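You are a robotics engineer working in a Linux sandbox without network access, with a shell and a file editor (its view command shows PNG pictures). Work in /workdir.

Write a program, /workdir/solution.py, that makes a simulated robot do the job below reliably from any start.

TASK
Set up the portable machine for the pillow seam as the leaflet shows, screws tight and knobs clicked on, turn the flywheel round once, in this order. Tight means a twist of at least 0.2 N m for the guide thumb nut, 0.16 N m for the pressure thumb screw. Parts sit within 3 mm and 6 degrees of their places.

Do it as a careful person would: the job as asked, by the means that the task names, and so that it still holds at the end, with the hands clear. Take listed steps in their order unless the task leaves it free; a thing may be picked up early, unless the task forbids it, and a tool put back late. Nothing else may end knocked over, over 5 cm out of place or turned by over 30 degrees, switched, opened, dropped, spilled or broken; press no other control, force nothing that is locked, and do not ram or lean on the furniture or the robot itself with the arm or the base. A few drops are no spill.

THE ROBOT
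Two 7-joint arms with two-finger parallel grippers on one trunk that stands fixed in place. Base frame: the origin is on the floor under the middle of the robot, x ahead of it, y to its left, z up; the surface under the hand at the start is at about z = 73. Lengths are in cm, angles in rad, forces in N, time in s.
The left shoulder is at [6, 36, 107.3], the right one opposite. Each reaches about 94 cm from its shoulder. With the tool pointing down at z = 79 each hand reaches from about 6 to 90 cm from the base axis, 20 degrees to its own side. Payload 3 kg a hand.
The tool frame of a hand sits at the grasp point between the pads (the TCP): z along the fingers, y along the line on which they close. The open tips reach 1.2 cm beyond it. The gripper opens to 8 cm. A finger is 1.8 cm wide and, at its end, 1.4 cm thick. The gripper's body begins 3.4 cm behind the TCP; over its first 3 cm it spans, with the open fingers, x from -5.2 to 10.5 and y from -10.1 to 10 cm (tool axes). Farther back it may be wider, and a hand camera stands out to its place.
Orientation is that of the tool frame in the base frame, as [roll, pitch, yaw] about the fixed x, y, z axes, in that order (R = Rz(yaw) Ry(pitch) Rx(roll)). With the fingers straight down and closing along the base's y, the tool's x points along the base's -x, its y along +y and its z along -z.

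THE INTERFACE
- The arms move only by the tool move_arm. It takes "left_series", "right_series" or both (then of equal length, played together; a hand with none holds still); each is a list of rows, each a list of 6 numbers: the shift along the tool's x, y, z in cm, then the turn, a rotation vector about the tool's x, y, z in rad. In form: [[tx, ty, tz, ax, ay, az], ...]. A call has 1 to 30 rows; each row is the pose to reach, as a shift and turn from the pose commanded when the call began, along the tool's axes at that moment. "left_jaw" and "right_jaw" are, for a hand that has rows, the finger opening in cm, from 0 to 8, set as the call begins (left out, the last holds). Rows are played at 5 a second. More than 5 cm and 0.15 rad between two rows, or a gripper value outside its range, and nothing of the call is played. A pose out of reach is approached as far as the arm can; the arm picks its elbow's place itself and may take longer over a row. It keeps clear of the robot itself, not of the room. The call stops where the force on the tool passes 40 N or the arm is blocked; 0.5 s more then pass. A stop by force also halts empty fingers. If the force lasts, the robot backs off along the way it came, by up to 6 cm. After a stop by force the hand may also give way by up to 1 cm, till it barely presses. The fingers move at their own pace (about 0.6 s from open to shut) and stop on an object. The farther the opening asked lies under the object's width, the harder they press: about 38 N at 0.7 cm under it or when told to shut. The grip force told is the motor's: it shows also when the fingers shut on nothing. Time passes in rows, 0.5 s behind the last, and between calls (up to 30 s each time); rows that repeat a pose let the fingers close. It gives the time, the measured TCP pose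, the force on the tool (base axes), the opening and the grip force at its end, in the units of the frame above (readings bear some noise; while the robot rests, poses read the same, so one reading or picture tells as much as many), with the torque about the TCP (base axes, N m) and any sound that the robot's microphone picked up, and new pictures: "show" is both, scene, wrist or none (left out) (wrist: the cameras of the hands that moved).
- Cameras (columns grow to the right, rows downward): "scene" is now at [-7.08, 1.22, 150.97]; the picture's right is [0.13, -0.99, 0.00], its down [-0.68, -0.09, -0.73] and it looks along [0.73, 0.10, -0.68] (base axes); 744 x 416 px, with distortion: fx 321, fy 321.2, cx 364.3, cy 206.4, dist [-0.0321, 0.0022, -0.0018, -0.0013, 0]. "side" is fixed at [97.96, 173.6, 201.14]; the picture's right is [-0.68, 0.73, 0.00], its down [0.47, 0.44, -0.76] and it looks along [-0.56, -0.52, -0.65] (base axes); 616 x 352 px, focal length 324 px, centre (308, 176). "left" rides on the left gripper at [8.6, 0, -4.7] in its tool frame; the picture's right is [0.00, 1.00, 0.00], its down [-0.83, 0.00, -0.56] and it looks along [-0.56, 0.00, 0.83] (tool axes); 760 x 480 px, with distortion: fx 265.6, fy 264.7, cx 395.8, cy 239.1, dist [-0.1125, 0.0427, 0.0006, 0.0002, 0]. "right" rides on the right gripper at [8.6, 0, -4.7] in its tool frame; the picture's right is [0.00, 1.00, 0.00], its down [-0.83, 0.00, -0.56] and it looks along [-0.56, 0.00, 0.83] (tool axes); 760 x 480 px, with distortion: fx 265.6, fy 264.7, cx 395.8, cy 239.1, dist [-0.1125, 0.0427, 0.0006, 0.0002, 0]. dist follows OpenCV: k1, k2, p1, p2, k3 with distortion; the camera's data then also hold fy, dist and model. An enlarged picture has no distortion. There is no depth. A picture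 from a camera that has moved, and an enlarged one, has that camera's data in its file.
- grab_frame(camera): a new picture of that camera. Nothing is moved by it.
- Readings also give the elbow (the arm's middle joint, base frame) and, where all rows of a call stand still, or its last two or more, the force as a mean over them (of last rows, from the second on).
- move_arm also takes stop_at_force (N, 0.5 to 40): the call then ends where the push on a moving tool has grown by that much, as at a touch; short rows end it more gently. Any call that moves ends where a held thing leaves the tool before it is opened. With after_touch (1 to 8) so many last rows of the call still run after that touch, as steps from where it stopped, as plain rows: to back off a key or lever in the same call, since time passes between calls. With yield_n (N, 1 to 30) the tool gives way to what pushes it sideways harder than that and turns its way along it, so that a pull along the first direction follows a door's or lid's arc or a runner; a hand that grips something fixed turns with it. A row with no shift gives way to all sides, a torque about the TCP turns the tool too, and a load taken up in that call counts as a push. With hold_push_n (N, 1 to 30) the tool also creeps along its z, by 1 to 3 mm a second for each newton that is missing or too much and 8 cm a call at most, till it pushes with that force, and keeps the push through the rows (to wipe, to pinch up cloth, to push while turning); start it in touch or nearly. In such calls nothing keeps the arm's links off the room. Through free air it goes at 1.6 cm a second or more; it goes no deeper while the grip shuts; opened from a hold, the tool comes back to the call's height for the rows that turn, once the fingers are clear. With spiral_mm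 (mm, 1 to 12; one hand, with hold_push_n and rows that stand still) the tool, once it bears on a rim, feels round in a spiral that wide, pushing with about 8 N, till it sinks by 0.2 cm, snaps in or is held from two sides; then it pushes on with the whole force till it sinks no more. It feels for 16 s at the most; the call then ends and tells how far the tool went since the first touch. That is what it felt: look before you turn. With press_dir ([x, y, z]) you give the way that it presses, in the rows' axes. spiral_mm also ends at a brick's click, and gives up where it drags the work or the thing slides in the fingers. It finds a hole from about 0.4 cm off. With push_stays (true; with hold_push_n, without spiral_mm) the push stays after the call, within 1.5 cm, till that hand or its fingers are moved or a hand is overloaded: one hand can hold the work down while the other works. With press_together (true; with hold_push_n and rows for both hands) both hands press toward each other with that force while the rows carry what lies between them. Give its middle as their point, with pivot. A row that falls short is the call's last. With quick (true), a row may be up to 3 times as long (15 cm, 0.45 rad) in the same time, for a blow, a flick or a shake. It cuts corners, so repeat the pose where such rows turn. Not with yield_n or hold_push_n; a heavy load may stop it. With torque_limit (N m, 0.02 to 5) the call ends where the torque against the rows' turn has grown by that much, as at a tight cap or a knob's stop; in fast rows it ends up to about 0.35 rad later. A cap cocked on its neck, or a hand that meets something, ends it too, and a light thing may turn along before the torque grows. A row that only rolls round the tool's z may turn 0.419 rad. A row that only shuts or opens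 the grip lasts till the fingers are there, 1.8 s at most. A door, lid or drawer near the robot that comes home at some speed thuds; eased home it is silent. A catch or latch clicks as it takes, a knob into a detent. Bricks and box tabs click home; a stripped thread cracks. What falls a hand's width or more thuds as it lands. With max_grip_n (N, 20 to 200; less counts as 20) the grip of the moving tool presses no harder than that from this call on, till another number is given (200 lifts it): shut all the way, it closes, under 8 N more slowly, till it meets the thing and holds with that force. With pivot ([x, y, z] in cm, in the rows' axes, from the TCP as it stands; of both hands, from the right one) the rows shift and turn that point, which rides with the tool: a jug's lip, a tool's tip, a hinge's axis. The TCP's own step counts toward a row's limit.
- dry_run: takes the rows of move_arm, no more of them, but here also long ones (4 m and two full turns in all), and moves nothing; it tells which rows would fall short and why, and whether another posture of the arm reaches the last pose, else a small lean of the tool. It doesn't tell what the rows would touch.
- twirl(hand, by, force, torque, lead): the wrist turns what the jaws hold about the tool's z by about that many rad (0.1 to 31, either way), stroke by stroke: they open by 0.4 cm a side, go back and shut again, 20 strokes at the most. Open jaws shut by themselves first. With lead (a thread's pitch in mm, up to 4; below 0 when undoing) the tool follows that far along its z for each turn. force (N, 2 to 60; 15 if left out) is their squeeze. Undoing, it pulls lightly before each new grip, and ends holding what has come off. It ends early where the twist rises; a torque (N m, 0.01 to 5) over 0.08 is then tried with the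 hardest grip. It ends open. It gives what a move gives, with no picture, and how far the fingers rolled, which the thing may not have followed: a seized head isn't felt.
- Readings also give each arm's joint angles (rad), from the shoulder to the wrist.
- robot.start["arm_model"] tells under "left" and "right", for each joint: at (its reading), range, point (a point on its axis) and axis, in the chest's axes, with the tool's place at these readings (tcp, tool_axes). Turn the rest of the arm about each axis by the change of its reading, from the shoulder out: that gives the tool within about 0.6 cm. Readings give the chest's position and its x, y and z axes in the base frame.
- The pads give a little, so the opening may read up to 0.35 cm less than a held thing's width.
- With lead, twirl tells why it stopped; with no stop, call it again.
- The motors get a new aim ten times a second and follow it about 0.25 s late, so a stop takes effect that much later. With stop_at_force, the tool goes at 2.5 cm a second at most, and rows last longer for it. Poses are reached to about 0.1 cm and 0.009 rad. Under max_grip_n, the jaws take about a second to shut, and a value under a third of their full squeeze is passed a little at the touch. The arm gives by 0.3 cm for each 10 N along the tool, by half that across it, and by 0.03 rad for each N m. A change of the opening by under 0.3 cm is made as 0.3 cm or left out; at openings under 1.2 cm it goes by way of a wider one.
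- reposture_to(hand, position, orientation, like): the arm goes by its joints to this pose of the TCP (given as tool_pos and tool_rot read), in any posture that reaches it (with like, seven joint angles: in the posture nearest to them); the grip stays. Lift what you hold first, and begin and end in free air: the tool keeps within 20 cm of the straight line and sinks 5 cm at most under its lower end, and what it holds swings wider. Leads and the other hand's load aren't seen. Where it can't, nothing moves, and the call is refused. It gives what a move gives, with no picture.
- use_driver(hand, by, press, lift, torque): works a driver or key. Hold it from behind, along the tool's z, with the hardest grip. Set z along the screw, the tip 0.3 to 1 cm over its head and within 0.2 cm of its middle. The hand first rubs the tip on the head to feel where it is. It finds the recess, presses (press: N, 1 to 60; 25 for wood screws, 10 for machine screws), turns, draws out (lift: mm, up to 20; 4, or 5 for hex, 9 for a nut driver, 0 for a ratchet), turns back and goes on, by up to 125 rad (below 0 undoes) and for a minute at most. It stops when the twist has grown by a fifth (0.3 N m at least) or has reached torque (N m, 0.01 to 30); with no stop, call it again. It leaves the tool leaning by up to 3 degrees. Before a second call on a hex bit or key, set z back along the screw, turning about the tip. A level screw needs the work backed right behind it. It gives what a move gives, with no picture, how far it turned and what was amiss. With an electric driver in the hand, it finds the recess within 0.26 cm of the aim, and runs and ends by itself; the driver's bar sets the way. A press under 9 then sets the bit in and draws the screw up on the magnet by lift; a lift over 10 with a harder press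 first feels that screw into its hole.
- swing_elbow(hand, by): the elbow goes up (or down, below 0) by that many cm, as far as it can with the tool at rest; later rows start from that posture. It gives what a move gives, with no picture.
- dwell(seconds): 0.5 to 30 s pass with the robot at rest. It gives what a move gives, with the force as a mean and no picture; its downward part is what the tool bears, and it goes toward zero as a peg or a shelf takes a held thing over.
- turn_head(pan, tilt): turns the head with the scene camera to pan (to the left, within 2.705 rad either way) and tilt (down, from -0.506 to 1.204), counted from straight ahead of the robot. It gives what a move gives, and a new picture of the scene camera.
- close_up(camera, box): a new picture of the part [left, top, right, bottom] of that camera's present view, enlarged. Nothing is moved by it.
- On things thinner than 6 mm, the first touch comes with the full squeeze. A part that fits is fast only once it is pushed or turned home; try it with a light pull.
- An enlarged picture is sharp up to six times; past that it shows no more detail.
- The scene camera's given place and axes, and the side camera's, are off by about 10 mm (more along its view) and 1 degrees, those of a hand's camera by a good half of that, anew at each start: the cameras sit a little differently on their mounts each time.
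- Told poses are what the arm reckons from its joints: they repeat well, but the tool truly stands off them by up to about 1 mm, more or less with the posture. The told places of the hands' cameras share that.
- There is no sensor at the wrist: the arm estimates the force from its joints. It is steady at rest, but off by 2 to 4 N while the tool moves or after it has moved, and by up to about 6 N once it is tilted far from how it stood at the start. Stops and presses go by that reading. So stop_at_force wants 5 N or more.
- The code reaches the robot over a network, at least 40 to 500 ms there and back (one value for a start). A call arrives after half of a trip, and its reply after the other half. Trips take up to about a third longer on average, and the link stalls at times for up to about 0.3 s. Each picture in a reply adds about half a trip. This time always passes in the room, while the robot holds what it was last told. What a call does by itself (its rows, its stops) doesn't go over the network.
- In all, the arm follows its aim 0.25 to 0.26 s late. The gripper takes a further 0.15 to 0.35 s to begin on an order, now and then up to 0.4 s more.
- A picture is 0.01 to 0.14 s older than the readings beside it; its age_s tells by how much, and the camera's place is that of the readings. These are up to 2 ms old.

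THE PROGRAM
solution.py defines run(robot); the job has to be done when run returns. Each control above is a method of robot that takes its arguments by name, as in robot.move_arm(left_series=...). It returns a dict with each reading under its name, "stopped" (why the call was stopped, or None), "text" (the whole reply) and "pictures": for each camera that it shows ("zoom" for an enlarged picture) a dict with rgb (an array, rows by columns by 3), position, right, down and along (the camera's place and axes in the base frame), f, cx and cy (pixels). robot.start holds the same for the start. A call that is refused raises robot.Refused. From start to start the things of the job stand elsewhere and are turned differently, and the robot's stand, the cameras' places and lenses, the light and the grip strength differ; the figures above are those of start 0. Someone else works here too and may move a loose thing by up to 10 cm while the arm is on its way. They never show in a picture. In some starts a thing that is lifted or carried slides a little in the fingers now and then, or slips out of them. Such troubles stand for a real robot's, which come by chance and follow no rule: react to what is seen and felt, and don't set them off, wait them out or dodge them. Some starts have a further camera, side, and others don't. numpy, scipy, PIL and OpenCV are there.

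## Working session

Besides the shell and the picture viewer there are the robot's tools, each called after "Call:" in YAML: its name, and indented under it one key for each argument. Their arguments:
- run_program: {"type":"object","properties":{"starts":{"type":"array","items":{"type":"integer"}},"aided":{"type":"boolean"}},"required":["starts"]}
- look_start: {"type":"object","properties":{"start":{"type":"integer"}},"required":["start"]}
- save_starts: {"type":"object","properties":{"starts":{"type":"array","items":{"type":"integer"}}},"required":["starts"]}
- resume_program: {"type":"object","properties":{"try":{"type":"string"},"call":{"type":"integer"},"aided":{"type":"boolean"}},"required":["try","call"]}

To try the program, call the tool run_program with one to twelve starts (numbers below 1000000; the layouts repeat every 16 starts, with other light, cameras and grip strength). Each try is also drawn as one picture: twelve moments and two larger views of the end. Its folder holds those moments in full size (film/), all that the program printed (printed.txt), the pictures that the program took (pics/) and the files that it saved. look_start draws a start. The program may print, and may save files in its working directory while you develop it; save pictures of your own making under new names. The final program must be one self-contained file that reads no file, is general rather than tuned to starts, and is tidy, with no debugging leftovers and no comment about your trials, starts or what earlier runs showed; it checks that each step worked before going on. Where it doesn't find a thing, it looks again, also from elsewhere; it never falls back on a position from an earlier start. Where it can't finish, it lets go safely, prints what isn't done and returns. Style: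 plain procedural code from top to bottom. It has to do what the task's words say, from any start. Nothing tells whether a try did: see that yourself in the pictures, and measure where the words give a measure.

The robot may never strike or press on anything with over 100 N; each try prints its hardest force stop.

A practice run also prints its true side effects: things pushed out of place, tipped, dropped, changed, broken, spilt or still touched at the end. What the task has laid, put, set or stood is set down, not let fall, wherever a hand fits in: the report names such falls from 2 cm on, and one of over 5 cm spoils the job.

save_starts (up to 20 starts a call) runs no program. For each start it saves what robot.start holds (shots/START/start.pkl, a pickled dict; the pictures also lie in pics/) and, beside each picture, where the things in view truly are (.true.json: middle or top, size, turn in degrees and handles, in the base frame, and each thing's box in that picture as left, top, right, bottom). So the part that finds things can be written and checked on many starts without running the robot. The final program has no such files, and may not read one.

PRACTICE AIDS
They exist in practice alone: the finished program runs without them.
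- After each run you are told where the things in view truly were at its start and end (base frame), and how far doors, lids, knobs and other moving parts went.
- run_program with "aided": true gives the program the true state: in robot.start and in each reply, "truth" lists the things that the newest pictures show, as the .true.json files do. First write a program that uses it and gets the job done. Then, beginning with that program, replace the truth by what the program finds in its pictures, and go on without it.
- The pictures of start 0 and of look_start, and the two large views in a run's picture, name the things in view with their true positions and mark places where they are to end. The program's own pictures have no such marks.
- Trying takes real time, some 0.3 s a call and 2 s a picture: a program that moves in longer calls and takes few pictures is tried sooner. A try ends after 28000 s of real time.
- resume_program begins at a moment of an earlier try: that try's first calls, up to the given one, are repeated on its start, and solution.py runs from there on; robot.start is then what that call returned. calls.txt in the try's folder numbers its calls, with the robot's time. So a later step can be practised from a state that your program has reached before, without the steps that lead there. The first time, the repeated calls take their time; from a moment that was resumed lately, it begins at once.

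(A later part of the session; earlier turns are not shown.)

```bash
cd /workdir && cat src/40_arm.py src/42_plan.py
```

```text
# ---------------------------------------------------------------- what the arms can reach

def read_arm(start, hand):
    model, chest = start["arm_model"][hand], frame(start["chest position"])
    chest[:3, :3] = np.transpose(start["chest axes"])
    low, high = np.transpose(model["range"])
    low[3] = 0.5    # the elbow is straight there
    return SimpleNamespace(at=np.array(model["at"]), low=low, high=high, tool=tool(hand),
                           points=carry(chest, model["point"]), axes=unit(model["axis"] @ chest[:3, :3].T))


def arm_frames(hand, angles):
    """For rows of joint angles: the tool's poses, and the joints' points and axes."""
    arm, chain, points, axes = now.arms[hand], np.tile(np.eye(4), (len(angles), 1, 1)), [], []
    for point, axis, angle in zip(arm.points, arm.axes, (angles - arm.at).T):
        points.append(chain[:, :3, :3] @ point + chain[:, :3, 3])
        axes.append(chain[:, :3, :3] @ axis)
        chain[:, :3, :3] = chain[:, :3, :3] @ Rotation.from_rotvec(angle[:, None] * axis).as_matrix()
        chain[:, :3, 3] = points[-1] - chain[:, :3, :3] @ point
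    return chain @ arm.tool, np.stack(points, 1), np.stack(axes, 1)


def solve_arm(hand, goals, angles, rounds, ease=0.0):
    """Joint angles for the goals, and how far they stay from the limits (below zero if a goal is missed).

    With ease, the elbow also moves up and away from the limits.
    """
    arm = now.arms[hand]
    for count in range(rounds):
        tools, points, axes = arm_frames(hand, angles)
        miss = np.c_[(goals[:, :3, 3] - tools[:, :3, 3]) / 50,
                     Rotation.from_matrix(goals[:, :3, :3] @ tools[:, :3, :3].swapaxes(1, 2)).as_rotvec()]
        effect = np.concatenate([np.cross(axes, tools[:, None, :3, 3] - points) / 50, axes], 2).swapaxes(1, 2)
        wish = np.clip(angles, arm.low + 0.4, arm.high - 0.4) - angles - angles * (0, 0, 0.15, 0, 0.15, 0, 0)
        wish = wish[..., None] * ease * (count < rounds - 4)
        change = wish + effect.swapaxes(1, 2) @ np.linalg.solve(effect @ effect.swapaxes(1, 2) + 1e-4 * np.eye(6),
                                                                miss[..., None] - effect @ wish)
        change = change[..., 0] / np.maximum(1, abs(change).max(1) / 0.4)
        angles = np.clip(angles + change, arm.low, arm.high)
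    return angles, np.where(length(miss) < 0.005, np.minimum(angles - arm.low, arm.high - angles).min(1), -1)


def postures_for(hand, goals):
    """The easiest posture for each goal."""
    arm, found = now.arms[hand], []
    for wrist in np.linspace(arm.low[6], arm.high[6], 7)[1::2]:
        found.append(solve_arm(hand, goals, np.tile([0.3, 0.4, 0, 1.8, 0, 1.0, wrist], (len(goals), 1)), 30, 0.8))
    angles, margins = map(np.array, zip(*found))
    best = np.argmax(np.minimum(margins, 0.3) - 0.1 * abs(angles[..., 4]), 0)
    return angles[best, np.arange(len(goals))]


def follow(hand, path, posture):
    """The postures along a path, and how far they stay from the limits."""
    postures, margin = [posture], 1.0
    for pose in path:
        angles, margins = solve_arm(hand, pose[None], postures[-1][None], 5)
        postures.append(angles[0])
        margin = min(margin, margins[0])
    return np.array(postures[1:]), margin


def obstacles(*but):
    return [shape for shape in known_shapes(*but) if shape.colour]


def standing(shapes):
    """Those that stand out over the trays' floors."""
    return [shape for shape in shapes if shape.pose[2, 3] + shape.half[2] > now.table + 0.9 or shape.half[0] < 9]


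def clearance(points, shapes, enough=3.0):
    """For each set of points, how near it comes to the shapes."""
    gaps, centres = np.full(len(points), enough), points.mean(1)
    radii = length(points - centres[:, None]).max(1)
    for shape in shapes:
        near = distance_to(shape, centres) - radii < np.where(gaps > 0, gaps, -np.inf)
        if near.any():
            gaps[near] = np.minimum(gaps[near], distance_to(shape, points[near]).min(1))
    return gaps


def carry_all(poses, points):
    return points @ poses[:, :3, :3].swapaxes(1, 2) + poses[:, None, :3, 3]


def hand_room(poses, opening, shapes):
    """How much room the fingers and the rest of the hand have at each pose."""
    fingers = carry_all(poses, np.vstack([skin_of(shape, 0.45) for shape in hand_shapes(opening)[:6]]))
    body = carry_all(poses, np.vstack([skin_of(shape, 1.1) for shape in hand_shapes(opening)[6:]]))
    grounded = np.minimum(clearance(fingers, shapes), fingers[..., 2].min(1) - now.table) < -0.2
    return (np.where(grounded, -1, clearance(fingers + 0.25 * UP, standing(shapes))),
            np.minimum(clearance(body, shapes), body[..., 2].min(1) - now.table))


def forearm_room(hand, angles, shapes):
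    _, points, axes = arm_frames(hand, angles)
    elbow, wrist, flange, inward = points[:, 3], points[:, 5], points[:, 6], (8.2 if hand == "right" else -8.2) * axes[:, 5]
    balls = np.stack([flange, *(wrist + part * (elbow - wrist) + side * inward * (1 - part)
                                for part in (0, 0.15, 0.3, 0.5, 0.75) for side in (0, 1))], 1)
    return np.minimum(clearance(balls, shapes, 10.0), balls[..., 2].min(1) - now.table) - 5.5


def rate_paths(paths, opening, shapes, hands=HANDS):
    """Rates ways out from a place. paths[i] lists tool poses from that place to the travel height.

    For those that can be followed, yields the hand, the number, the merit, the last posture and the fingers' room.
    """
    fingers, body = np.full((2, len(paths)), 3.0)
    for poses in paths.swapaxes(0, 1):
        free = (fingers > 0) & (body > 0.1)
        if free.any():
            fingers[free], body[free] = np.minimum((fingers[free], body[free]), hand_room(poses[free], opening, shapes))
    numbers = np.flatnonzero((fingers > 0) & (body > 0.1))
    for hand in hands if len(numbers) else ():
        angles, margin, room = postures_for(hand, paths[numbers, 0]), 0.4, 3.0
        for poses in paths[numbers].swapaxes(0, 1):
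            angles, margins = solve_arm(hand, poses, angles, 5)
            margin, room = np.minimum(margin, margins), np.minimum(room, forearm_room(hand, angles, shapes))
        for i in np.flatnonzero((margin > 0.1) & (room > 0.3)):
            merit = 3 * min(fingers[numbers[i]], 0.8) + 1.5 * np.sqrt(body[numbers[i]]) + 0.3 * room[i] + 6 * margin[i]
            yield hand, numbers[i], merit - 0.2 * abs(angles[i, [2, 4, 6]]).sum(), angles[i], fingers[numbers[i]]


# ---------------------------------------------------------------- planning

def seat_of(name):
    return now.poses["machine"] @ frame(STEPS[name].seat)


def equal_turns(name):
    """The turns about its upright after which a part can be held in the same way."""
    return range(0, 360, 15) if is_round(name) else (0, 180) if name in ("cover", "extension") else (0,)


def make_grip(width, at, facing, tilt, tip):
    """The tool's pose in the part's frame, and the part's width there."""
    lean = np.radians(tilt)
    pose = pointing_down((*at, tip + 1.2 * np.cos(lean) + 0.65 * abs(np.sin(lean))), facing, tilt)
    return shifted(pose, (0, -0.45 * np.sign(tilt) * (abs(tilt) > 40), 0)), width


def seating_grips(name):
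    way = STEPS[name]
    grips = [make_grip(way.width, way.at, way.facing, tilt, tip) for tip in way.tips for tilt in way.tilts]
    if name == "pin":
        grips.append(make_grip(*way.other[:3], 30, way.other[3]))
    return grips


def carrying_grips(name):
    """Grips for moving a part about. If none of the usual ones gets at it, also odd ones, high enough for a tray's rim."""
    way = STEPS[name]
    holds = list(filter(None, [(way.width, way.at, way.facing, way.tips[-1]), way.other]))
    tilts = (0, 15, 30, -20) + (50, -50, 75, -75, 99, -99) * bool(now.poses[name][2, 2] < 0.7 or name == "pin")
    flips = (0, 180) if len(equal_turns(name)) == 1 else (0,)
    for more_tilts, least_tip in (((), 0), ((22, -30, 40), 0), ((22, -30, 40), 0.68)):
        grips = [make_grip(width, at, facing + flip, tilt, max(tip, least_tip))
                 for width, at, facing, tip in holds for tilt in tilts + more_tilts for flip in flips]
        if approaches(name, now.poses[name], grips):
            break
    return grips


def height_of(pose):
    """How high over the table the lowest part of the hand is at this tool pose."""
    return carry(pose, [(0, 0, 0), (10.6, 0, -5), (-5.2, 0, -4.6), (0, 10.4, -3.4), (0, -10.4, -3.4)])[:, 2].min() - now.table


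def way_out(pose, *offsets):
    """Tool poses from a place by way of the offsets and then up to the travel height; from far out, also inward."""
    path = [pose] + [shifted(pose, offset) for offset in offsets]
    climb = np.array([min(0.4 * (76 - path[-1][0, 3]), 0), 0, max(TRAVEL - height_of(path[-1]), 3)])
    return path + [shifted(path[-1], climb * (part ** 2, 0, part)) for part in (0.15, 0.35, 0.65, 1)]


def approaches(name, pose, grips, offsets=(), hands=HANDS):
    """The best way for each hand and grip to a part at this pose: {(hand, number of the grip): approach}."""
    best = {}
    for width in {width for _, width in grips}:
        tools = [(number, pose @ frame(yaw=turn) @ grip[0]) for number, grip in enumerate(grips) if grip[1] == width
                 for turn in equal_turns(name)]
        tools = [(number, at) for number, at in tools if at[2, 2] < 0 and abs(at[2, 1]) < 0.2]
        paths = np.reshape([way_out(at, *offsets) for _, at in tools], (-1, len(offsets) + 5, 4, 4))
        for hand, i, merit, posture, room in rate_paths(paths, width + SLACK, obstacles(name), hands):
            key, merit = (hand, tools[i][0]), merit - 1.5 * tools[i][0] / len(grips) - 4 * abs(paths[i, 0, 2, 1])
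            if key not in best or merit > best[key].merit:
                best[key] = SimpleNamespace(hand=hand, part=paths[i, 0] @ inverse(grips[key[1]][0]), tool=paths[i, 0],
                                            offsets=offsets, top=paths[i, -1], posture=posture, merit=merit,
                                            width=width, opening=round(width + SLACK + min(room, 1.0), 1))
    return best


def seat_approaches(name, grips, hands=HANDS):
    way = STEPS[name]
    lifted = (way.rise - way.sinks) * UP
    return approaches(name, shifted(seat_of(name), way.sinks * UP), grips,
                      (lifted, lifted + now.poses["machine"][:3, :3] @ way.away), hands)


def best_pair(takes, puts):
    """The merit, take and put of the best transfer that keeps to one hand and one grip."""
    pairs = [(takes[key].merit + puts[key].merit, takes[key], puts[key]) for key in takes if key in puts]
    return max(pairs, key=lambda pair: pair[0], default=None)


def free_spots(name):
    """Places on the table or the trays where there is room for a part, the handiest first."""
    places = grid((40, 85), (-45, 70), 3.0).reshape(-1, 2)
    radius = length(skin(name) - middle(name)).max()
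    places = places[on_bench(places - (radius + 1.5, 0)) & on_bench(places + (0, radius + 1.5))]
    spots = np.array([(*place, floor_under(place)) for place in places])
    room = clearance(spots[:, None] + 0.3 * UP, standing(obstacles(name)), 12.0) - radius
    here = (now.poses[name][:2, 3] + now.poses["machine"][:2, 3] + (50, 0)) / 3
    chosen = []
    for i in np.argsort(length(places - here) - 3 * np.minimum(room, 6) + 2 * np.maximum(places[:, 0] - 65, 0)):
        if room[i] > 1.5 and all(length(spots[i] - spot) > 7 for spot in chosen):
            chosen.append(spots[i])
    return chosen


def resting_poses(name, spot):
    """Ways to lay a part down at a spot."""
    leans = (0, PIN_LEAN) if name == "pin" else (0,)
    for lean in leans:
        lying = frame(pitch=lean) @ frame(-middle(name))
        lift = -carry(lying, skin(name))[:, 2].min()
        for turn in (0,) if is_round(name) and not lean else (0, 45, -45, 90, -90, 135, -135, 180):
            yield frame(spot + lift * UP, yaw_of(now.poses["machine"]) + turn) @ lying


def plan_move(name, worth=lambda pose: 1.0):
    """The take and put that lay a part down at a free spot. worth rates its pose there, or gives None for a useless one."""
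    grips = carrying_grips(name)
    takes, found = approaches(name, now.poses[name], grips), []
    for spot in free_spots(name) if takes else ():
        for pose in resting_poses(name, spot):
            merit = worth(pose)
            pair = merit and best_pair(takes, approaches(name, pose, grips, hands={hand for hand, _ in takes}))
            if pair:
                found.append((pair[0] + merit, *pair[1:]))
        if len(found) >= 4:
            break
    if not found:
        raise Setback(f"no hand can bring the {name} to its place")
    return max(found, key=lambda entry: entry[0])[1:]


def plan_transfer(name):
    """The take and put that bring a part to its seat, or else to a spot for a new grip; and whether it is the seat."""
    grips = seating_grips(name)
    seats = seat_approaches(name, grips)

    def direct(pose):
        return best_pair(approaches(name, pose, grips, hands={hand for hand, _ in seats}), seats) or (None,)

    merit, *pair = direct(now.poses[name])
    return (*pair, True) if pair else (*plan_move(name, lambda pose: direct(pose)[0]), False)


def rehearse(machine):
    """Plans the job with the machine at this pose. Returns its merit and the parts that it would shut in."""
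    real, now.poses = now.poses, {**now.poses, "machine": machine}
    merit, shut_in = 0 if plan_flywheel() else -999, []
    for name in filter(real.__contains__, STEPS) if not merit else ():
        try:
            take, put, seated = plan_transfer(name)
            merit += min(take.merit - 5, 0) + (min(put.merit - 4, 0) if seated else -2)
        except Setback:
            if approaches(name, real[name], carrying_grips(name)) or not seat_approaches(name, seating_grips(name)):
                merit -= 100
            else:
                shut_in.append(name)
        now.poses[name] = seat_of(name)
    now.poses = real
    return merit - sum(6 if approaches(name, real[name], carrying_grips(name)) else 100 for name in shut_in), shut_in


def plan_flywheel():
    """The hand for the flywheel, its way in and its posture, and the tool's pose on the machine as a stroke begins."""
    hub, out = frame(WHEEL, pitch=-90), 8 * now.poses["machine"][:3, 0]
    rolls = [[hub @ frame(yaw=first - part * STROKE) for part in (1, 0.5, 0)] for first in range(0, 360, 20)]
    paths = np.array([[*tools[:2], *way_out(tools[2], out)] for tools in now.poses["machine"] @ rolls])
    for hand, number, _, posture, _ in sorted(rate_paths(paths, 8, obstacles()), key=lambda way: -way[2]):
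        return hand, paths[number, -1], posture, rolls[number][2]


def machine_places():
    """Places for the machine, its front toward the robot; the handiest first."""
    poses = np.array([frame((x, y, now.table), yaw) for x in range(56, 77, 2) for y in range(-16, 30)
                      for yaw in (-90, -80, -70, -100, -110)])
    foot = carry_all(poses, skin_of(SHAPES["machine"][2], 1.5))
    free = (clearance(foot, obstacles("machine")) > 1.2) & on_bench(foot[..., :2] - (3, 0)).all(1)
    poses = np.array([now.poses["machine"], *poses[free]])
    over = carry_all(inverse(poses), np.array([pose[:3, 3] + 12 * UP for name, pose in now.poses.items() if name in STEPS]))
    gaps = np.min([distance_to(shape, over) for shape in solids("machine")], 0)
    stretch = length(carry_all(poses, np.array([(*WELL, 0)]))[:, 0, :2] - now.arms["left"].points[0, :2])
    cost = (0.4 * abs(stretch - 62) + 0.1 * abs(poses[:, 1, 3]) + 0.1 * abs(np.array([*map(yaw_of, poses)]) + 90)
            + 0.05 * np.sum(np.maximum(14 - gaps, 0) ** 2, 1))
    cost[0] -= 3
    tried = []
    for pose in poses[np.argsort(cost)]:
        if all(length(to_twist(inverse(pose) @ other) * (1, 1, 1, 15, 15, 15)) > 3 for other in tried):
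            tried.append(pose)
            yield pose


def plan_machine_move(last, highest):
    """How to take the machine by its arm, and its poses on the way to last, lifted as little as may be."""
    first, shapes = now.poses["machine"], obstacles("machine")
    hull = np.vstack([skin_of(shape, 1.2) for shape in solids("machine")[:6]])
    grips = [make_grip(HANDLE.width, HANDLE.at, flip, tilt, HANDLE.tips[0]) for tilt in HANDLE.tilts for flip in (0, 180)]
    takes = sorted(approaches("machine", first, grips).values(), key=lambda take: -take.merit)
    least, shift = yaw_of(inverse(first) @ last), last[:3, 3] - first[:3, 3]
    turns = (least, least - np.copysign(360, least))[:1 + int(abs(least) > 120)]
    for lift, turn, bend in product(np.arange(2, highest, 1.2), turns, [(0, 0, 0), (-4, 0, 0), (0, -4, 0), (0, 4, 0)]):
        path = np.array([frame(first[:3, 3] + part * shift + np.sin(np.pi * part) * np.array(bend) + lift * UP,
                               yaw_of(first) + part * turn) for part in np.linspace(0, 1, 25)])
        for take in takes if clearance(carry_all(path, hull), shapes).min() > 1.5 else ():
            tools = np.array([first, *path, last, shifted(last, 12 * UP)]) @ inverse(first) @ take.tool
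            if follow(take.hand, tools, take.posture)[1] > 0.2:
                return take, path
    return None


def choose_machine_place():
    """A place for the machine, and the parts that have to be fetched from behind it beforehand."""
    rated = []
    for count, place in zip(range(40), machine_places()):
        if np.allclose(place, now.poses["machine"]) or plan_machine_move(place, 4.5 + count):
            rated.append((*rehearse(place), place))
            log("place", place[:2, 3], "%.0f %.1f" % (yaw_of(place), rated[-1][0]), rated[-1][1])  # DEBUG
        if sum(merit > -100 for merit, _, _ in rated) >= 5:
            break
    if not rated:
        raise Setback("there is no room to turn the machine")
    _, shut_in, place = max(rated, key=lambda entry: entry[0])
    return place, shut_in


def plan_fetch(name, machine):
    """The take and put that bring a part to where it can be reached once the machine stands at this pose."""
    hull = placed(solids("machine"), machine)

    def worth(pose):
        real, now.poses = now.poses, {**now.poses, "machine": machine, name: pose}
        free = clearance(carry(pose, skin(name))[None], hull, 6.0)[0] > 5
        merits = [take.merit for take in approaches(name, pose, carrying_grips(name)).values()] if free else []
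        now.poses = real
        return max(merits, default=None)

    return plan_move(name, worth)
```

```bash
cd /workdir && cat src/50_move.py src/52_survey.py
```

```text
# ---------------------------------------------------------------- moving and looking

def call(control, **arguments):
    reply = getattr(now.robot, control)(**arguments)
    now.calls += 1  # DEBUG
    if "left_tool_pos" in reply:
        note_readings(reply)
        if reply.get("heard") or [k for k in reply if "reach" in k or "leant" in k]: log("!!", control, reply.get("heard"), [k for k in reply if "reach" in k or "leant" in k])  # DEBUG
    return reply


def note_readings(reply):
    now.readings = reply
    for hand in HANDS:
        roll, pitch, yaw = np.degrees(reply[hand + "_tool_rot"])
        now.tools[hand] = frame(reply[hand + "_tool_pos"], yaw, pitch, roll) @ now.tool_error[hand]


def tool(hand):
    return now.tools[hand]


def opening(hand):
    return now.readings[hand + "_grip_width"]


def move(hand, *poses, step=4.0, turn_rad=0.13, jaw=None, **options):
    """Moves the tool through the poses. Returns whether it got there without a stop."""
    start, told = tool(hand), inverse(now.tool_error[hand])
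    path = [pose for first, last in zip((start,) + poses, poses) for pose in between(first, last, step, turn_rad)]
    path += [poses[-1]] * 2
    if jaw is not None:
        options[hand + "_jaw"] = float(np.clip(jaw, 0, 8))
    while path:
        rows, path = path[:30], path[30:]
        options[hand + "_series"] = [to_twist(inverse(start @ told) @ pose @ told).tolist() for pose in rows]
        if call("move_arm", **options)["stopped"]:
            log("stopped", now.readings["stopped"][11:60], now.readings[hand + "_ft_force"], "short by", rows[-1][:3, 3] - tool(hand)[:3, 3])  # DEBUG
            return False
        start = rows[-1]
    return True


def go(hand, *poses, **options):
    if not move(hand, *poses, **options):
        raise Setback(f"the {hand} hand met something on its way")


def settle(hand, pose):
    """Takes out what is left between the tool's position and that of the pose."""
    for _ in range(3):
        left = pose[:3, 3] - tool(hand)[:3, 3]
        if length(left) > 0.035:
            go(hand, shifted(tool(hand), left))


def ease(hand):
    """Gives way to whatever still pushes on the tool."""
    force = np.array(now.readings[hand + "_ft_force"])
    if length(force) > 8:
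        move(hand, shifted(tool(hand), force * GIVE))


def set_jaw(hand, width, force=40):
    """A stop by force halts the fingers, so the order is then given again."""
    if not any(move(hand, *[tool(hand)] * 3, jaw=width, max_grip_n=force) for _ in range(3)):
        raise Setback(f"the {hand} fingers are held up")


def rise(hand):
    """Takes the hand back out the way it came, and up to the travel height."""
    if hand in now.way_back:
        go(hand, *now.way_back.pop(hand), step=1)
    if height_of(tool(hand)) < TRAVEL - 3:
        go(hand, *way_out(tool(hand))[1:], step=3)


def reposture(hand, pose, posture):
    try:
        return call("reposture_to", hand=hand, position=pose[:3, 3].tolist(), like=posture.tolist(),
                    orientation=Rotation.from_matrix(pose[:3, :3]).as_euler("xyz").tolist())
    except now.robot.Refused:
        log("reposture refused", np.array(now.readings[hand + "_joint angles"]), posture)  # DEBUG
        return None


def swing_to(hand, pose, posture=None):
    """Takes the arm over the table, by its joints, to a pose at the travel height."""
    rise(hand)
    posture = postures_for(hand, pose[None])[0] if posture is None else posture
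    if not reposture(hand, pose, posture):
        path = arm_frames(hand, np.linspace(now.readings[hand + "_joint angles"], posture, 10)[1:-1])[0]
        path[:, 2, 3] = np.maximum(path[:, 2, 3], pose[2, 3])
        go(hand, *path, pose)
        reposture(hand, pose, posture)
    if abs(now.readings[hand + "_joint angles"] - posture).max() > 0.15: log("swing off", now.readings[hand + "_joint angles"], posture, now.readings["stopped"])  # DEBUG
    if length(tool(hand)[:3, 3] - pose[:3, 3]) > 2:
        raise Setback(f"the {hand} hand met something on its way")


def park(hand):
    pose = pointing_down((40, 48 if hand == "left" else -46, now.table + TRAVEL))
    if length(tool(hand)[:3, 3] - pose[:3, 3]) > 2:
        swing_to(hand, pose)


def travel(hand, pose, posture=None):
    park(HANDS[hand == "left"])
    swing_to(hand, pose, posture)


def look(hand, box=None):
    reply = call("close_up", camera=hand, box=box) if box else call("grab_frame", camera=hand)
    view = make_view(reply["pictures"]["zoom" if box else hand], hand, round(opening(hand), 1))
    view.tool = now.tools[hand] = view.told @ inverse(now.first[hand].mount) @ now.tool_error[hand]
    if now.load and now.load.hand == hand:
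        view.load = placed(solids(now.load.name), now.load.held)
    return view


def look_at(hand, points):
    """An enlarged view of the points."""
    first = now.first[hand]
    seen = carry(inverse(tool(hand) @ first.mount @ now.mount_error[hand]), points)
    slopes = np.clip(seen[:, :2] / np.maximum(seen[:, 2:], 1), -1.5, 1.5)
    pixels = cv2.projectPoints(np.c_[slopes, np.ones(len(seen))], np.zeros(3), np.zeros(3), first.lens, first.dist)[0][:, 0]
    half = first.size / 2 * np.clip(np.max((np.ptp(pixels, axis=0) + 24) / first.size), 0.22, 1)
    centre = np.clip((pixels.min(0) + pixels.max(0)) / 2, half, first.size - half)
    return look(hand, np.r_[centre - half, centre + half].astype(int).tolist())


def look_all_round(hand):
    """A whole view and four enlarged ones that tile it."""
    call("dwell", seconds=0.5)
    width, height = now.first[hand].size
    return [look(hand)] + [look(hand, [int(x * width), int(y * height), int((x + 0.4) * width), int((y + 0.4) * height)])
                           for x, y in product((0.12, 0.52), (0, 0.29))]


def look_over_bench(hand):
    """Views of the hand's half of the bench from five stations."""
    stations, side = [], 1 if hand == "left" else -1
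    for x, y, yaw, tilt in ((56, 7, -20, -5), (62, 19, 70, -10), (68, 27, 0, -30), (62, 36, -80, 0), (52, 35, 0, 5)):
        travel(hand, pointing_down((x, 5 + side * y, now.table + TRAVEL + (2 if now.fitted else -1)), side * yaw, tilt))
        stations.append(look_all_round(hand))
    return stations


def search(name, stations, places, leans):
    """Notes the part's pose if the stations' views show it."""
    whole, tiles = [views[0] for views in stations], sum([views[1:] for views in stations], [])
    pose, sure = find_part(name, whole, tiles, places, {*leans, PIN_LEAN} - {90, 180} if name == "pin" else leans)
    log("found", name, "%.2f" % sure, err(name, pose))  # DEBUG
    if sure > 0.5:
        now.poses[name] = pose
    return sure > 0.5


def lowest_level(heights):
    """The lowest height that many spots share."""
    company = np.sum(abs(heights[:, None] - heights) < 0.15, 1)
    lowest = heights[company > 0.3 * company.max()].min()
    return np.median(heights[abs(heights - lowest) < 0.4])


def survey():
    """Looks over the whole bench with both hands, calibrates their cameras and finds everything."""
    stations, spots = [], []
    for hand in HANDS:
        own = look_over_bench(hand)
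        spots.append(calibrate(hand, [views[1:] for views in own]))
        balance_colours(hand, [views[0] for views in own])
        stations += own
    spots, whole = np.vstack(spots), [views[0] for views in stations]
    now.table = lowest_level(spots[abs(spots[:, 2] - now.table) < 2.5, 2])
    log("table", now.table, [to_twist(now.mount_error[h]) for h in HANDS])  # DEBUG
    for name in ("machine", "mat", *TRAYS, "basket"):
        pose, sure = find_large(name, whole)
        log("found", name, "%.2f" % sure, err(name, pose))  # DEBUG
        if sure > 0.25:
            now.poses[name] = pose
        elif name in ("machine", "mat"):
            raise Setback(f"the {name} is nowhere to be seen")
    now.poses["leaflet"] = find_leaflet(spots)
    for name in SEARCH_ORDER:
        search(name, stations, grid(*BENCH, 0.3), (0,))
    for hand in HANDS:
        centre_tool(hand, [view for view in whole if view.hand == hand])


def find_again(name):
    """Looks for a thing round where it was last seen, and then all over the bench."""
    stations, leans = [], (0, 90, 180) if name in now.handled else (0,)
    last = now.poses.get(name)
    if last is not None and name != "machine":
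        x, y = now.poses.pop(name)[:2, 3]
        hand = HANDS[int(y < 0)]
        for dx, dy, yaw in ((0, 7, 0), (0, -7, 0), (8, 0, 40), (-8, 0, -40)):
            travel(hand, pointing_down((np.clip(x + dx, 42, 70), y + dy, now.table + TRAVEL), yaw, -15))
            set_jaw(hand, 8)
            stations.append(look_all_round(hand))
            if len(stations) > 1 and search(name, stations, grid((x - 18, x + 18), (y - 18, y + 18), 0.3), leans):
                return
    for hand in HANDS:
        stations += look_over_bench(hand)
    if name == "machine":
        pose, sure = find_large(name, [views[0] for views in stations])
        if sure > 0.25:
            return place_machine(pose)
    elif search(name, stations, grid(*BENCH, 0.3), (0, 90, 180)):
        return
    raise Setback(f"the {name} is nowhere to be seen")


def place_machine(pose):
    """Notes the machine's pose, and with it those of the parts on it."""
    change = pose @ inverse(now.poses["machine"])
    for name in ("machine", *now.fitted):
        now.poses[name] = change @ now.poses[name]
```

```bash
cd /workdir && cat src/60_work.py src/90_run.py
```

```text
# ---------------------------------------------------------------- handling

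def refit_machine(views, spot):
    """Corrects the machine's pose by what the views show round a spot on it."""
    machine = now.poses["machine"]
    pose, share = fit(SHAPES["machine"], machine, views, (0.5, 0.5, 0.15, 0.05, 0.05, 1.0), machine @ frame(spot),
                      (0.5, 0.25, 0.12, 0.06), known_shapes("machine"), 9)
    log("machine %.2f" % share, to_twist(inverse(machine @ frame(spot)) @ pose @ frame(spot)) * DEG, err("machine", pose, spot))  # DEBUG
    keep(views, "machine", pose)  # DEBUG
    if share < 0.3:
        raise Setback("the machine is not where it was", "machine")
    place_machine(pose)


def around(pose, radius):
    return pose[:3, 3] + radius * np.array(list(product((-1, 1), (-1, 1), (-0.3, 0.5))))


def refit_part(name, expected, views):
    """Corrects the pose of a part that the hand is coming down on."""
    kept, new = fit_part(name, now.poses[name], views, FLAT), fit_resting(name, now.poses[name], views)
    pose = new[0] if new[1] > kept[1] + 0.08 else kept[0]
    sure = agreement(name, pose, views[-1:])
    log("seen %.2f" % sure, pose[:3, 3] - now.poses[name][:3, 3], err(name, pose)); keep(views[-1:], name, pose)  # DEBUG
    if sure < 0.4 or length(pose[:3, 3] - expected[:3, 3]) > 1:
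        raise Setback(f"the {name} is not where it was")
    now.poses[name] = pose


def close_on(name, approach):
    """Comes down on a thing, looking at it on the way, and grips it."""
    hand, grip, views = approach.hand, inverse(approach.part) @ approach.tool, []
    offsets = approach.offsets or (4 * UP,)
    now.poses[name] = approach.part
    travel(hand, approach.top, approach.posture)
    go(hand, shifted(approach.tool, offsets[-1] + 7 * UP), jaw=approach.opening)
    for route in (offsets[::-1], [0 * UP], None):
        if name == "machine":
            views.append(look(hand))
            refit_machine(views, (*HANDLE.at, 20))
        else:
            views.append(look_at(hand, carry(now.poses[name], skin(name))))
            refit_part(name, approach.part, views)
        if route:
            now.way_back[hand] = [shifted(now.poses[name] @ grip, offset) for offset in offsets]
            go(hand, *[shifted(now.poses[name] @ grip, offset) for offset in route], stop_at_force=12)
    settle(hand, now.poses[name] @ grip)
    now.handled.add(name)
    set_jaw(hand, 0, {"machine": HARDEST, "felt": 20}.get(name, 40))
    held = inverse(tool(hand)) @ now.poses.pop(name)
    held[1, 3] -= (held @ grip)[1, 3]
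    now.load = SimpleNamespace(name=name, hand=hand, held=held, width=approach.width, opening=approach.opening)
    log("gripped", opening(hand), approach.width)  # DEBUG
    check_grip()


def holds_load():
    return abs(opening(now.load.hand) + 0.1 - now.load.width) < 0.35


def check_grip():
    if not holds_load():
        raise Setback(f"the {now.load.name} is not in the fingers")


def load_pose():
    return tool(now.load.hand) @ now.load.held


def refit_load(view):
    """Looks how the part now sits in the fingers. One view tells little about depth, so only a clear slide counts."""
    check_grip()
    load, view = now.load, SimpleNamespace(**{**vars(view), "load": []})
    axes, others = frame(view.tool[:3, 3], yaw_of(view.tool @ frame(yaw=90))), known_shapes(load.name)
    firm = fit(SHAPES[load.name], load_pose(), [view], (0.005, 0.02, 0.1, 2, 0.003, 0.003), axes, (0.3, 0.15, 0.08), others)
    slid = fit(SHAPES[load.name], load_pose(), [view], (0.005, 0.5, 0.5, 10, 0.003, 0.003), axes, (0.8, 0.5, 0.3, 0.15, 0.08), others)
    pose, sure = slid if slid[1] > firm[1] + 0.1 else firm
    log("in hand %.2f %.2f" % (firm[1], slid[1]), to_twist(inverse(view.tool) @ pose @ inverse(load.held))[::2] * DEG[::2], err(load.name, pose)); keep([view], load.name, pose)  # DEBUG
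    load.held = inverse(view.tool) @ pose


def let_go(wider=None):
    load = now.load
    now.poses[load.name] = load_pose()
    set_jaw(load.hand, wider or load.opening)
    now.load = None


def lower(pose):
    """Lowers the load gently toward a pose, till it bears on something. Returns how far above the pose it is."""
    hand = now.load.hand
    depth = load_pose()[2, 3] - pose[2, 3] + 0.15
    move(hand, shifted(tool(hand), -depth * UP), step=0.18, stop_at_force=7)
    log("lowered", load_pose()[:3, 3] - pose[:3, 3], now.readings[hand + "_ft_force"], err(now.load.name, load_pose()))  # DEBUG
    return load_pose()[2, 3] - pose[2, 3]


def set_down(approach):
    hand, name = approach.hand, now.load.name
    travel(hand, approach.top, approach.posture)
    go(hand, shifted(approach.tool, 3 * UP), step=3)
    refit_load(look_at(hand, carry(load_pose(), skin(name))))
    go(hand, shifted(approach.part @ inverse(now.load.held), 0.7 * UP), stop_at_force=12)
    lower(approach.part)
    let_go(approach.opening)
    now.poses[name] = approach.part


def lift_load():
    go(now.load.hand, *now.way_back.pop(now.load.hand), step=1)
    refit_load(look_at(now.load.hand, carry(load_pose(), skin(now.load.name))))


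def move_machine():
    """Turns the machine so that its front faces the robot, unless it stands well as it is."""
    last, shut_in = choose_machine_place()
    if np.allclose(last, now.poses["machine"]):
        return
    for name in shut_in:
        now.subject = name
        take, put = plan_fetch(name, last)
        close_on(name, take)
        lift_load()
        set_down(put)
    now.subject = "machine"
    take, path = plan_machine_move(last, TRAVEL) or (None, None)
    if not take:
        raise Setback("there is no room to turn the machine")
    log("machine to", last[:3, 3], yaw_of(last), path[0, 2, 3] - now.table)  # DEBUG
    close_on("machine", take)
    del now.way_back[take.hand]
    tools = path @ inverse(now.load.held)
    go(take.hand, shifted(tool(take.hand), (tools[0, 2, 3] - take.tool[2, 3]) * UP), step=0.5)
    check_grip()
    go(take.hand, *shifted(tools, tool(take.hand)[:3, 3] - tools[0, :3, 3]), step=1.5, turn_rad=0.09)
    check_grip()
    move(take.hand, shifted(tool(take.hand), (last[2, 3] - path[0, 2, 3]) * UP), step=0.3)
    let_go(8)
    now.poses["machine"] = frame((*now.poses["machine"][:2, 3], now.table), yaw_of(now.poses["machine"]))
    views = []
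    for _ in range(2):
        go(take.hand, shifted(tool(take.hand), 7.5 * UP))
        views.append(look(take.hand))
    now.poses["machine"], share = fit(SHAPES["machine"], now.poses["machine"], views, (1, 1, 0.05, 0.01, 0.01, 3), None, (1.0, 0.5, 0.25))
    log("machine set %.2f" % share, err("machine"))  # DEBUG
    if share < 0.3:
        raise Setback("the machine is not where it was set")


def line_up(target, views):
    """Holds the load just over its seat. target is the seat in the machine's frame."""
    name, hand, way = now.load.name, now.load.hand, STEPS[now.load.name]
    views.append(look_at(hand, np.vstack([carry(load_pose(), skin(name)), around(seat_of(name), 3.2)])))
    refit_load(views[-1])
    refit_machine(views, way.seat)
    return shifted(now.poses["machine"] @ target, way.rise * UP)


def aim_for(pose):
    """The tool's pose that puts the load at this one. A round part's small lean is left as it is."""
    load = now.load
    exact = pose @ inverse(load.held)
    if is_round(load.name) and length(to_twist(inverse(exact) @ load.planned)[3:]) < 0.1:
        return shifted(load.planned, pose[:3, 3] - (load.planned @ load.held)[:3, 3])
    return exact


def hover(pose):
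    """Brings the load exactly to a pose."""
    hand = now.load.hand
    go(hand, aim_for(pose), stop_at_force=10)
    settle(hand, shifted(tool(hand), pose[:3, 3] - load_pose()[:3, 3]))


def press(force, **options):
    """Presses the load straight down and eases off again. Returns whether something was heard."""
    hand = now.load.hand
    move(hand, *[tool(hand)] * 8, hold_push_n=force, press_dir=(-UP @ tool(hand)[:3, :3]).tolist(), **options)
    log("pressed", force, load_pose()[:3, 3] - seat_of(now.load.name)[:3, 3], now.readings[hand + "_ft_force"], (now.readings["stopped"] or "")[29:55], [l[-22:] for l in now.readings["text"].splitlines() if not l.startswith(("left", "right", "chest", "head", "time", "truth", "stopped"))])  # DEBUG
    heard = bool(now.readings.get("heard"))
    ease(hand)
    return heard


def send_home():
    """Lowers the load onto its seat, feeling for it if need be. Returns whether it got there."""
    way = STEPS[now.load.name]
    end = shifted(seat_of(now.load.name), way.sinks * UP)
    gap = lower(end)
    if gap > (0.55 if way.push else 0.22):
        press(8, spiral_mm=3.5)
        gap = lower(end)
    if way.push:
        return press(way.push)
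    return gap < 0.22


def seat(approach):
    """Carries the load to its seat, lines it up by sight and sends it home."""
    name, hand, way = now.load.name, approach.hand, STEPS[now.load.name]
    target = inverse(now.poses["machine"]) @ shifted(approach.part, -way.sinks * UP)
    now.load.planned = approach.tool
    axes, views = now.poses["machine"][:3, :3], []
    travel(hand, approach.top, approach.posture)
    over = shifted(now.poses["machine"] @ target, way.rise * UP)
    for height in (8, 1):
        go(hand, shifted(aim_for(over), axes @ way.away + height * UP), step=3)
        over = line_up(target, views)
    now.way_back[hand] = [shifted(aim_for(over), axes[:, :count] @ way.away[:count]) for count in range(4)]
    go(hand, *now.way_back[hand][::-1], stop_at_force=10)
    for trial in ((0, 0), (0, 0.13), (0, -0.13), (0.13, 0), (-0.13, 0)):
        over = line_up(target, views)
        hover(shifted(over, axes[:, :2] @ trial))
        if send_home():
            break
        go(hand, aim_for(over), step=0.5)
    else:
        raise Setback(f"the {name} does not go home")
    if name == "nut":
        tighten_nut(hand)
    if name == "screw":
        tighten_screw(hand)
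    let_go(approach.opening)
    go(hand, shifted(tool(hand), (way.rise + 0.3) * UP), step=1)
    views = [look_at(hand, carry(seat_of(name), skin(name)))]
    go(hand, *now.way_back[hand][1:], shifted(now.way_back.pop(hand)[-1], 7 * UP), step=2)
    views.append(look_at(hand, np.vstack([carry(seat_of(name), skin(name)), around(seat_of(name), 3.2)])))
    refit_machine(views[1:], way.seat)
    home = shifted(now.poses["machine"] @ target, -way.runs * UP)
    pose, sure = fit(SHAPES[name], home, views, (0.2, 0.2, 0.4, 5, 5, 5), None, (0.4, 0.2, 0.1, 0.08), known_shapes(name))
    log("SEATED", name, "%.2f" % sure, to_twist(inverse(home) @ pose) * DEG, "true", on_machine(name)); keep(views, name, pose)  # DEBUG
    off = to_twist(inverse(home) @ pose)
    if sure < 0.2 or length(off[:3]) > 0.6 or length(off[3:]) > 0.12:
        raise Setback(f"the {name} does not sit in its place")
    now.poses[name] = home
    now.fitted.append(name)


def release_twist(hand, width):
    """Opens the fingers with the arm at rest. Returns the clockwise twist, in N m, that they had held."""
    held = now.readings[hand + "_ft_torque"][2]
    set_jaw(hand, width, HARDEST)
    return held - now.readings[hand + "_ft_torque"][2]


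def tighten_nut(hand):
    """Runs the nut down in strokes with a leaning hand, as the machine's arm leaves no room for an upright one."""
    first, last = (seat_of("nut") @ make_grip(0, (0, 0), 90 + yaw, 31, -0.05)[0] for yaw in (38, -22))
    axis, proofs = frame(tool(hand)[:3, 3]), 0
    move(hand, axis @ frame(yaw=-20) @ inverse(axis) @ tool(hand))
    for _ in range(70):
        twist = release_twist(hand, 3.3)
        log("stroke %.2f" % twist, now.readings[hand + "_ft_force"], on_machine("nut"), TRUTH and TRUTH["machine"]["centre"], TRUTH and TRUTH["machine"]["yaw"])  # DEBUG
        proofs += twist > TIGHT["nut"] + 0.04
        if proofs == 2:
            return
        go(hand, first, turn_rad=0.145)
        set_jaw(hand, 0, HARDEST)
        check_grip()
        move(hand, last, torque_limit=0.5)
        log("  F", now.readings[hand + "_ft_force"])  # DEBUG
    raise Setback("the nut does not come tight")


def tighten_screw(hand):
    for _ in range(3):
        reply = call("twirl", hand=hand, by=31, lead=1, torque=0.25, force=20)
        log([l for l in reply["text"].splitlines() if not l.startswith(("left", "right", "chest", "head", "time", "truth"))], reply[hand + "_ft_torque"], on_machine("screw"))  # DEBUG
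        if reply["stopped"]:
            return


def wheel_mark(view):
    """The angle of the pale mark on the flywheel's face, from the top toward the front."""
    angles = np.arange(0, 360, 2)
    spokes = np.c_[0 * angles, -np.sin(np.radians(angles)), np.cos(np.radians(angles))]
    points = np.add(WHEEL, (1.15, 0, 0)) + spokes * np.reshape([1.4, 1.7, 2.0, 2.3], (-1, 1, 1))
    red = np.median(sample(view.image, project(view, carry(now.poses["machine"], points)))[..., 0], 0)
    peak = np.mean([np.roll(red, n) for n in range(-2, 3)], 0) - np.maximum(np.roll(red, 8), np.roll(red, -8))
    return angles[peak.argmax()]


def turn_flywheel():
    """Takes the flywheel by its rim and turns its top toward the front in strokes, till its mark has come round."""
    plan = plan_flywheel()
    if not plan:
        raise Setback("no hand reaches the flywheel")
    hand, top, posture, first = plan
    out, views = 8 * now.poses["machine"][:3, 0], []
    park(hand)
    travel(hand, top, posture)
    for part in (1, 0.4, 0):
        go(hand, shifted(now.poses["machine"] @ first, part * out), jaw=8, stop_at_force=12)
        now.way_back[hand] = [shifted(now.poses["machine"] @ first, out)]
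        views.append(look_at(hand, around(now.poses["machine"] @ first, 5)))
        refit_machine(views, WHEEL)
    now.mark = wheel_mark(views[-1]) if now.mark is None else now.mark
    for _ in range(8):
        mark = wheel_mark(look_at(hand, around(tool(hand), 4)))
        now.turned, now.mark = now.turned + (mark - now.mark + 120) % 360 - 120, mark
        log("wheel", mark, now.turned, now.readings[hand + "_ft_force"], now.readings[hand + "_ft_torque"])  # DEBUG
        if now.turned >= 364:
            return rise(hand)
        set_jaw(hand, 0, 25)
        move(hand, tool(hand) @ frame(yaw=-min(STROKE, 373 - now.turned)), turn_rad=0.1, torque_limit=0.9)
        log("turned", opening(hand), now.readings[hand + "_ft_force"], now.readings[hand + "_ft_torque"])  # DEBUG
        set_jaw(hand, 8)
        go(hand, now.poses["machine"] @ first)
    raise Setback("the flywheel does not turn round")


def mount(name):
    """Brings a part to its seat, by way of the table where it needs another grip or the other hand."""
    for _ in range(3):
        take, put, seated = plan_transfer(name)
        log("plan", name, descr(take), descr(put), seated)  # DEBUG
        close_on(name, take)
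        lift_load()
        if seated:
            return seat(put)
        set_down(put)
    raise Setback(f"no grip on the {name} suits its place")


def plan_put_aside():
    """A free spot at which the load can be set down as it is held."""
    load = now.load
    now.poses[load.name] = load_pose()
    try:
        for spot in free_spots(load.name):
            for pose in resting_poses(load.name, spot):
                for put in approaches(load.name, pose, [(inverse(load.held), load.width)], hands=[load.hand]).values():
                    return put
    finally:
        del now.poses[load.name]
    raise Setback(f"there is no room to set the {load.name} down")


def free_hands():
    """Sets down whatever is held and takes the hands up."""
    if now.load and holds_load():
        if now.load.name == "machine":
            move(now.load.hand, shifted(tool(now.load.hand), (now.table - load_pose()[2, 3]) * UP), step=0.3)
        else:
            set_down(plan_put_aside())
    if now.load:
        let_go()
    for hand in HANDS:
        rise(hand)


# ---------------------------------------------------------------- the job

def begin(robot):
    vars(now).update(robot=robot, tools={}, table=73.0, poses={}, load=None, first={}, way_back={},
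                     fitted=[], handled=set(), subject=None, mark=None, turned=0,
                     mount_error=dict.fromkeys(HANDS, frame()), tool_error=dict.fromkeys(HANDS, frame()),
                     wood=dict.fromkeys(HANDS, np.zeros(3)))
    note_readings(robot.start)
    now.arms = {hand: read_arm(robot.start, hand) for hand in HANDS}
    for hand in HANDS:
        picture = robot.start["pictures"][hand]
        view = make_view(picture, hand, 8)
        now.first[hand] = SimpleNamespace(mount=inverse(tool(hand)) @ view.told, lens=view.lens,
                                          dist=np.array(picture.get("dist", [0.0] * 5)), size=np.array(view.image.shape[1::-1]))


def carry_out(task):
    """Does one step of the job. After a setback it frees the hands, looks again and tries anew. Returns whether it worked."""
    lost = task if task in STEPS and task not in now.poses else None
    for _ in range(6):
        try:
            free_hands()
            if lost:
                find_again(lost)
            now.subject = task if task in STEPS else None
            {"survey": survey, "machine": move_machine, "flywheel": turn_flywheel}.get(task, lambda: mount(task))()
            return True
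        except (Setback, now.robot.Refused) as setback:
            print(f"{task}: {setback.args[0]}")
            log("SETBACK", setback)  # DEBUG
            lost = "machine" if "machine" in setback.args else now.subject or lost
    return False


def run(robot):
    if not restore(robot): begin(robot)  # DEBUG
    # FINAL begin(robot)
    tasks = ["survey", "machine", *STEPS, "flywheel"]
    # FINAL while tasks and carry_out(tasks[0]):
    while tasks and (checkpoint(tasks[0]) or carry_out(tasks[0])):  # DEBUG
        del tasks[0]
    try:
        free_hands()
        for hand in HANDS:
            park(hand)
    except (Setback, robot.Refused) as setback:
        print(f"The hands are not clear: {setback.args[0]}")
    print(f"Not done: {', '.join(tasks)}." if tasks else "The machine is set up and its flywheel turned round once.")
    final_look()  # DEBUG
```

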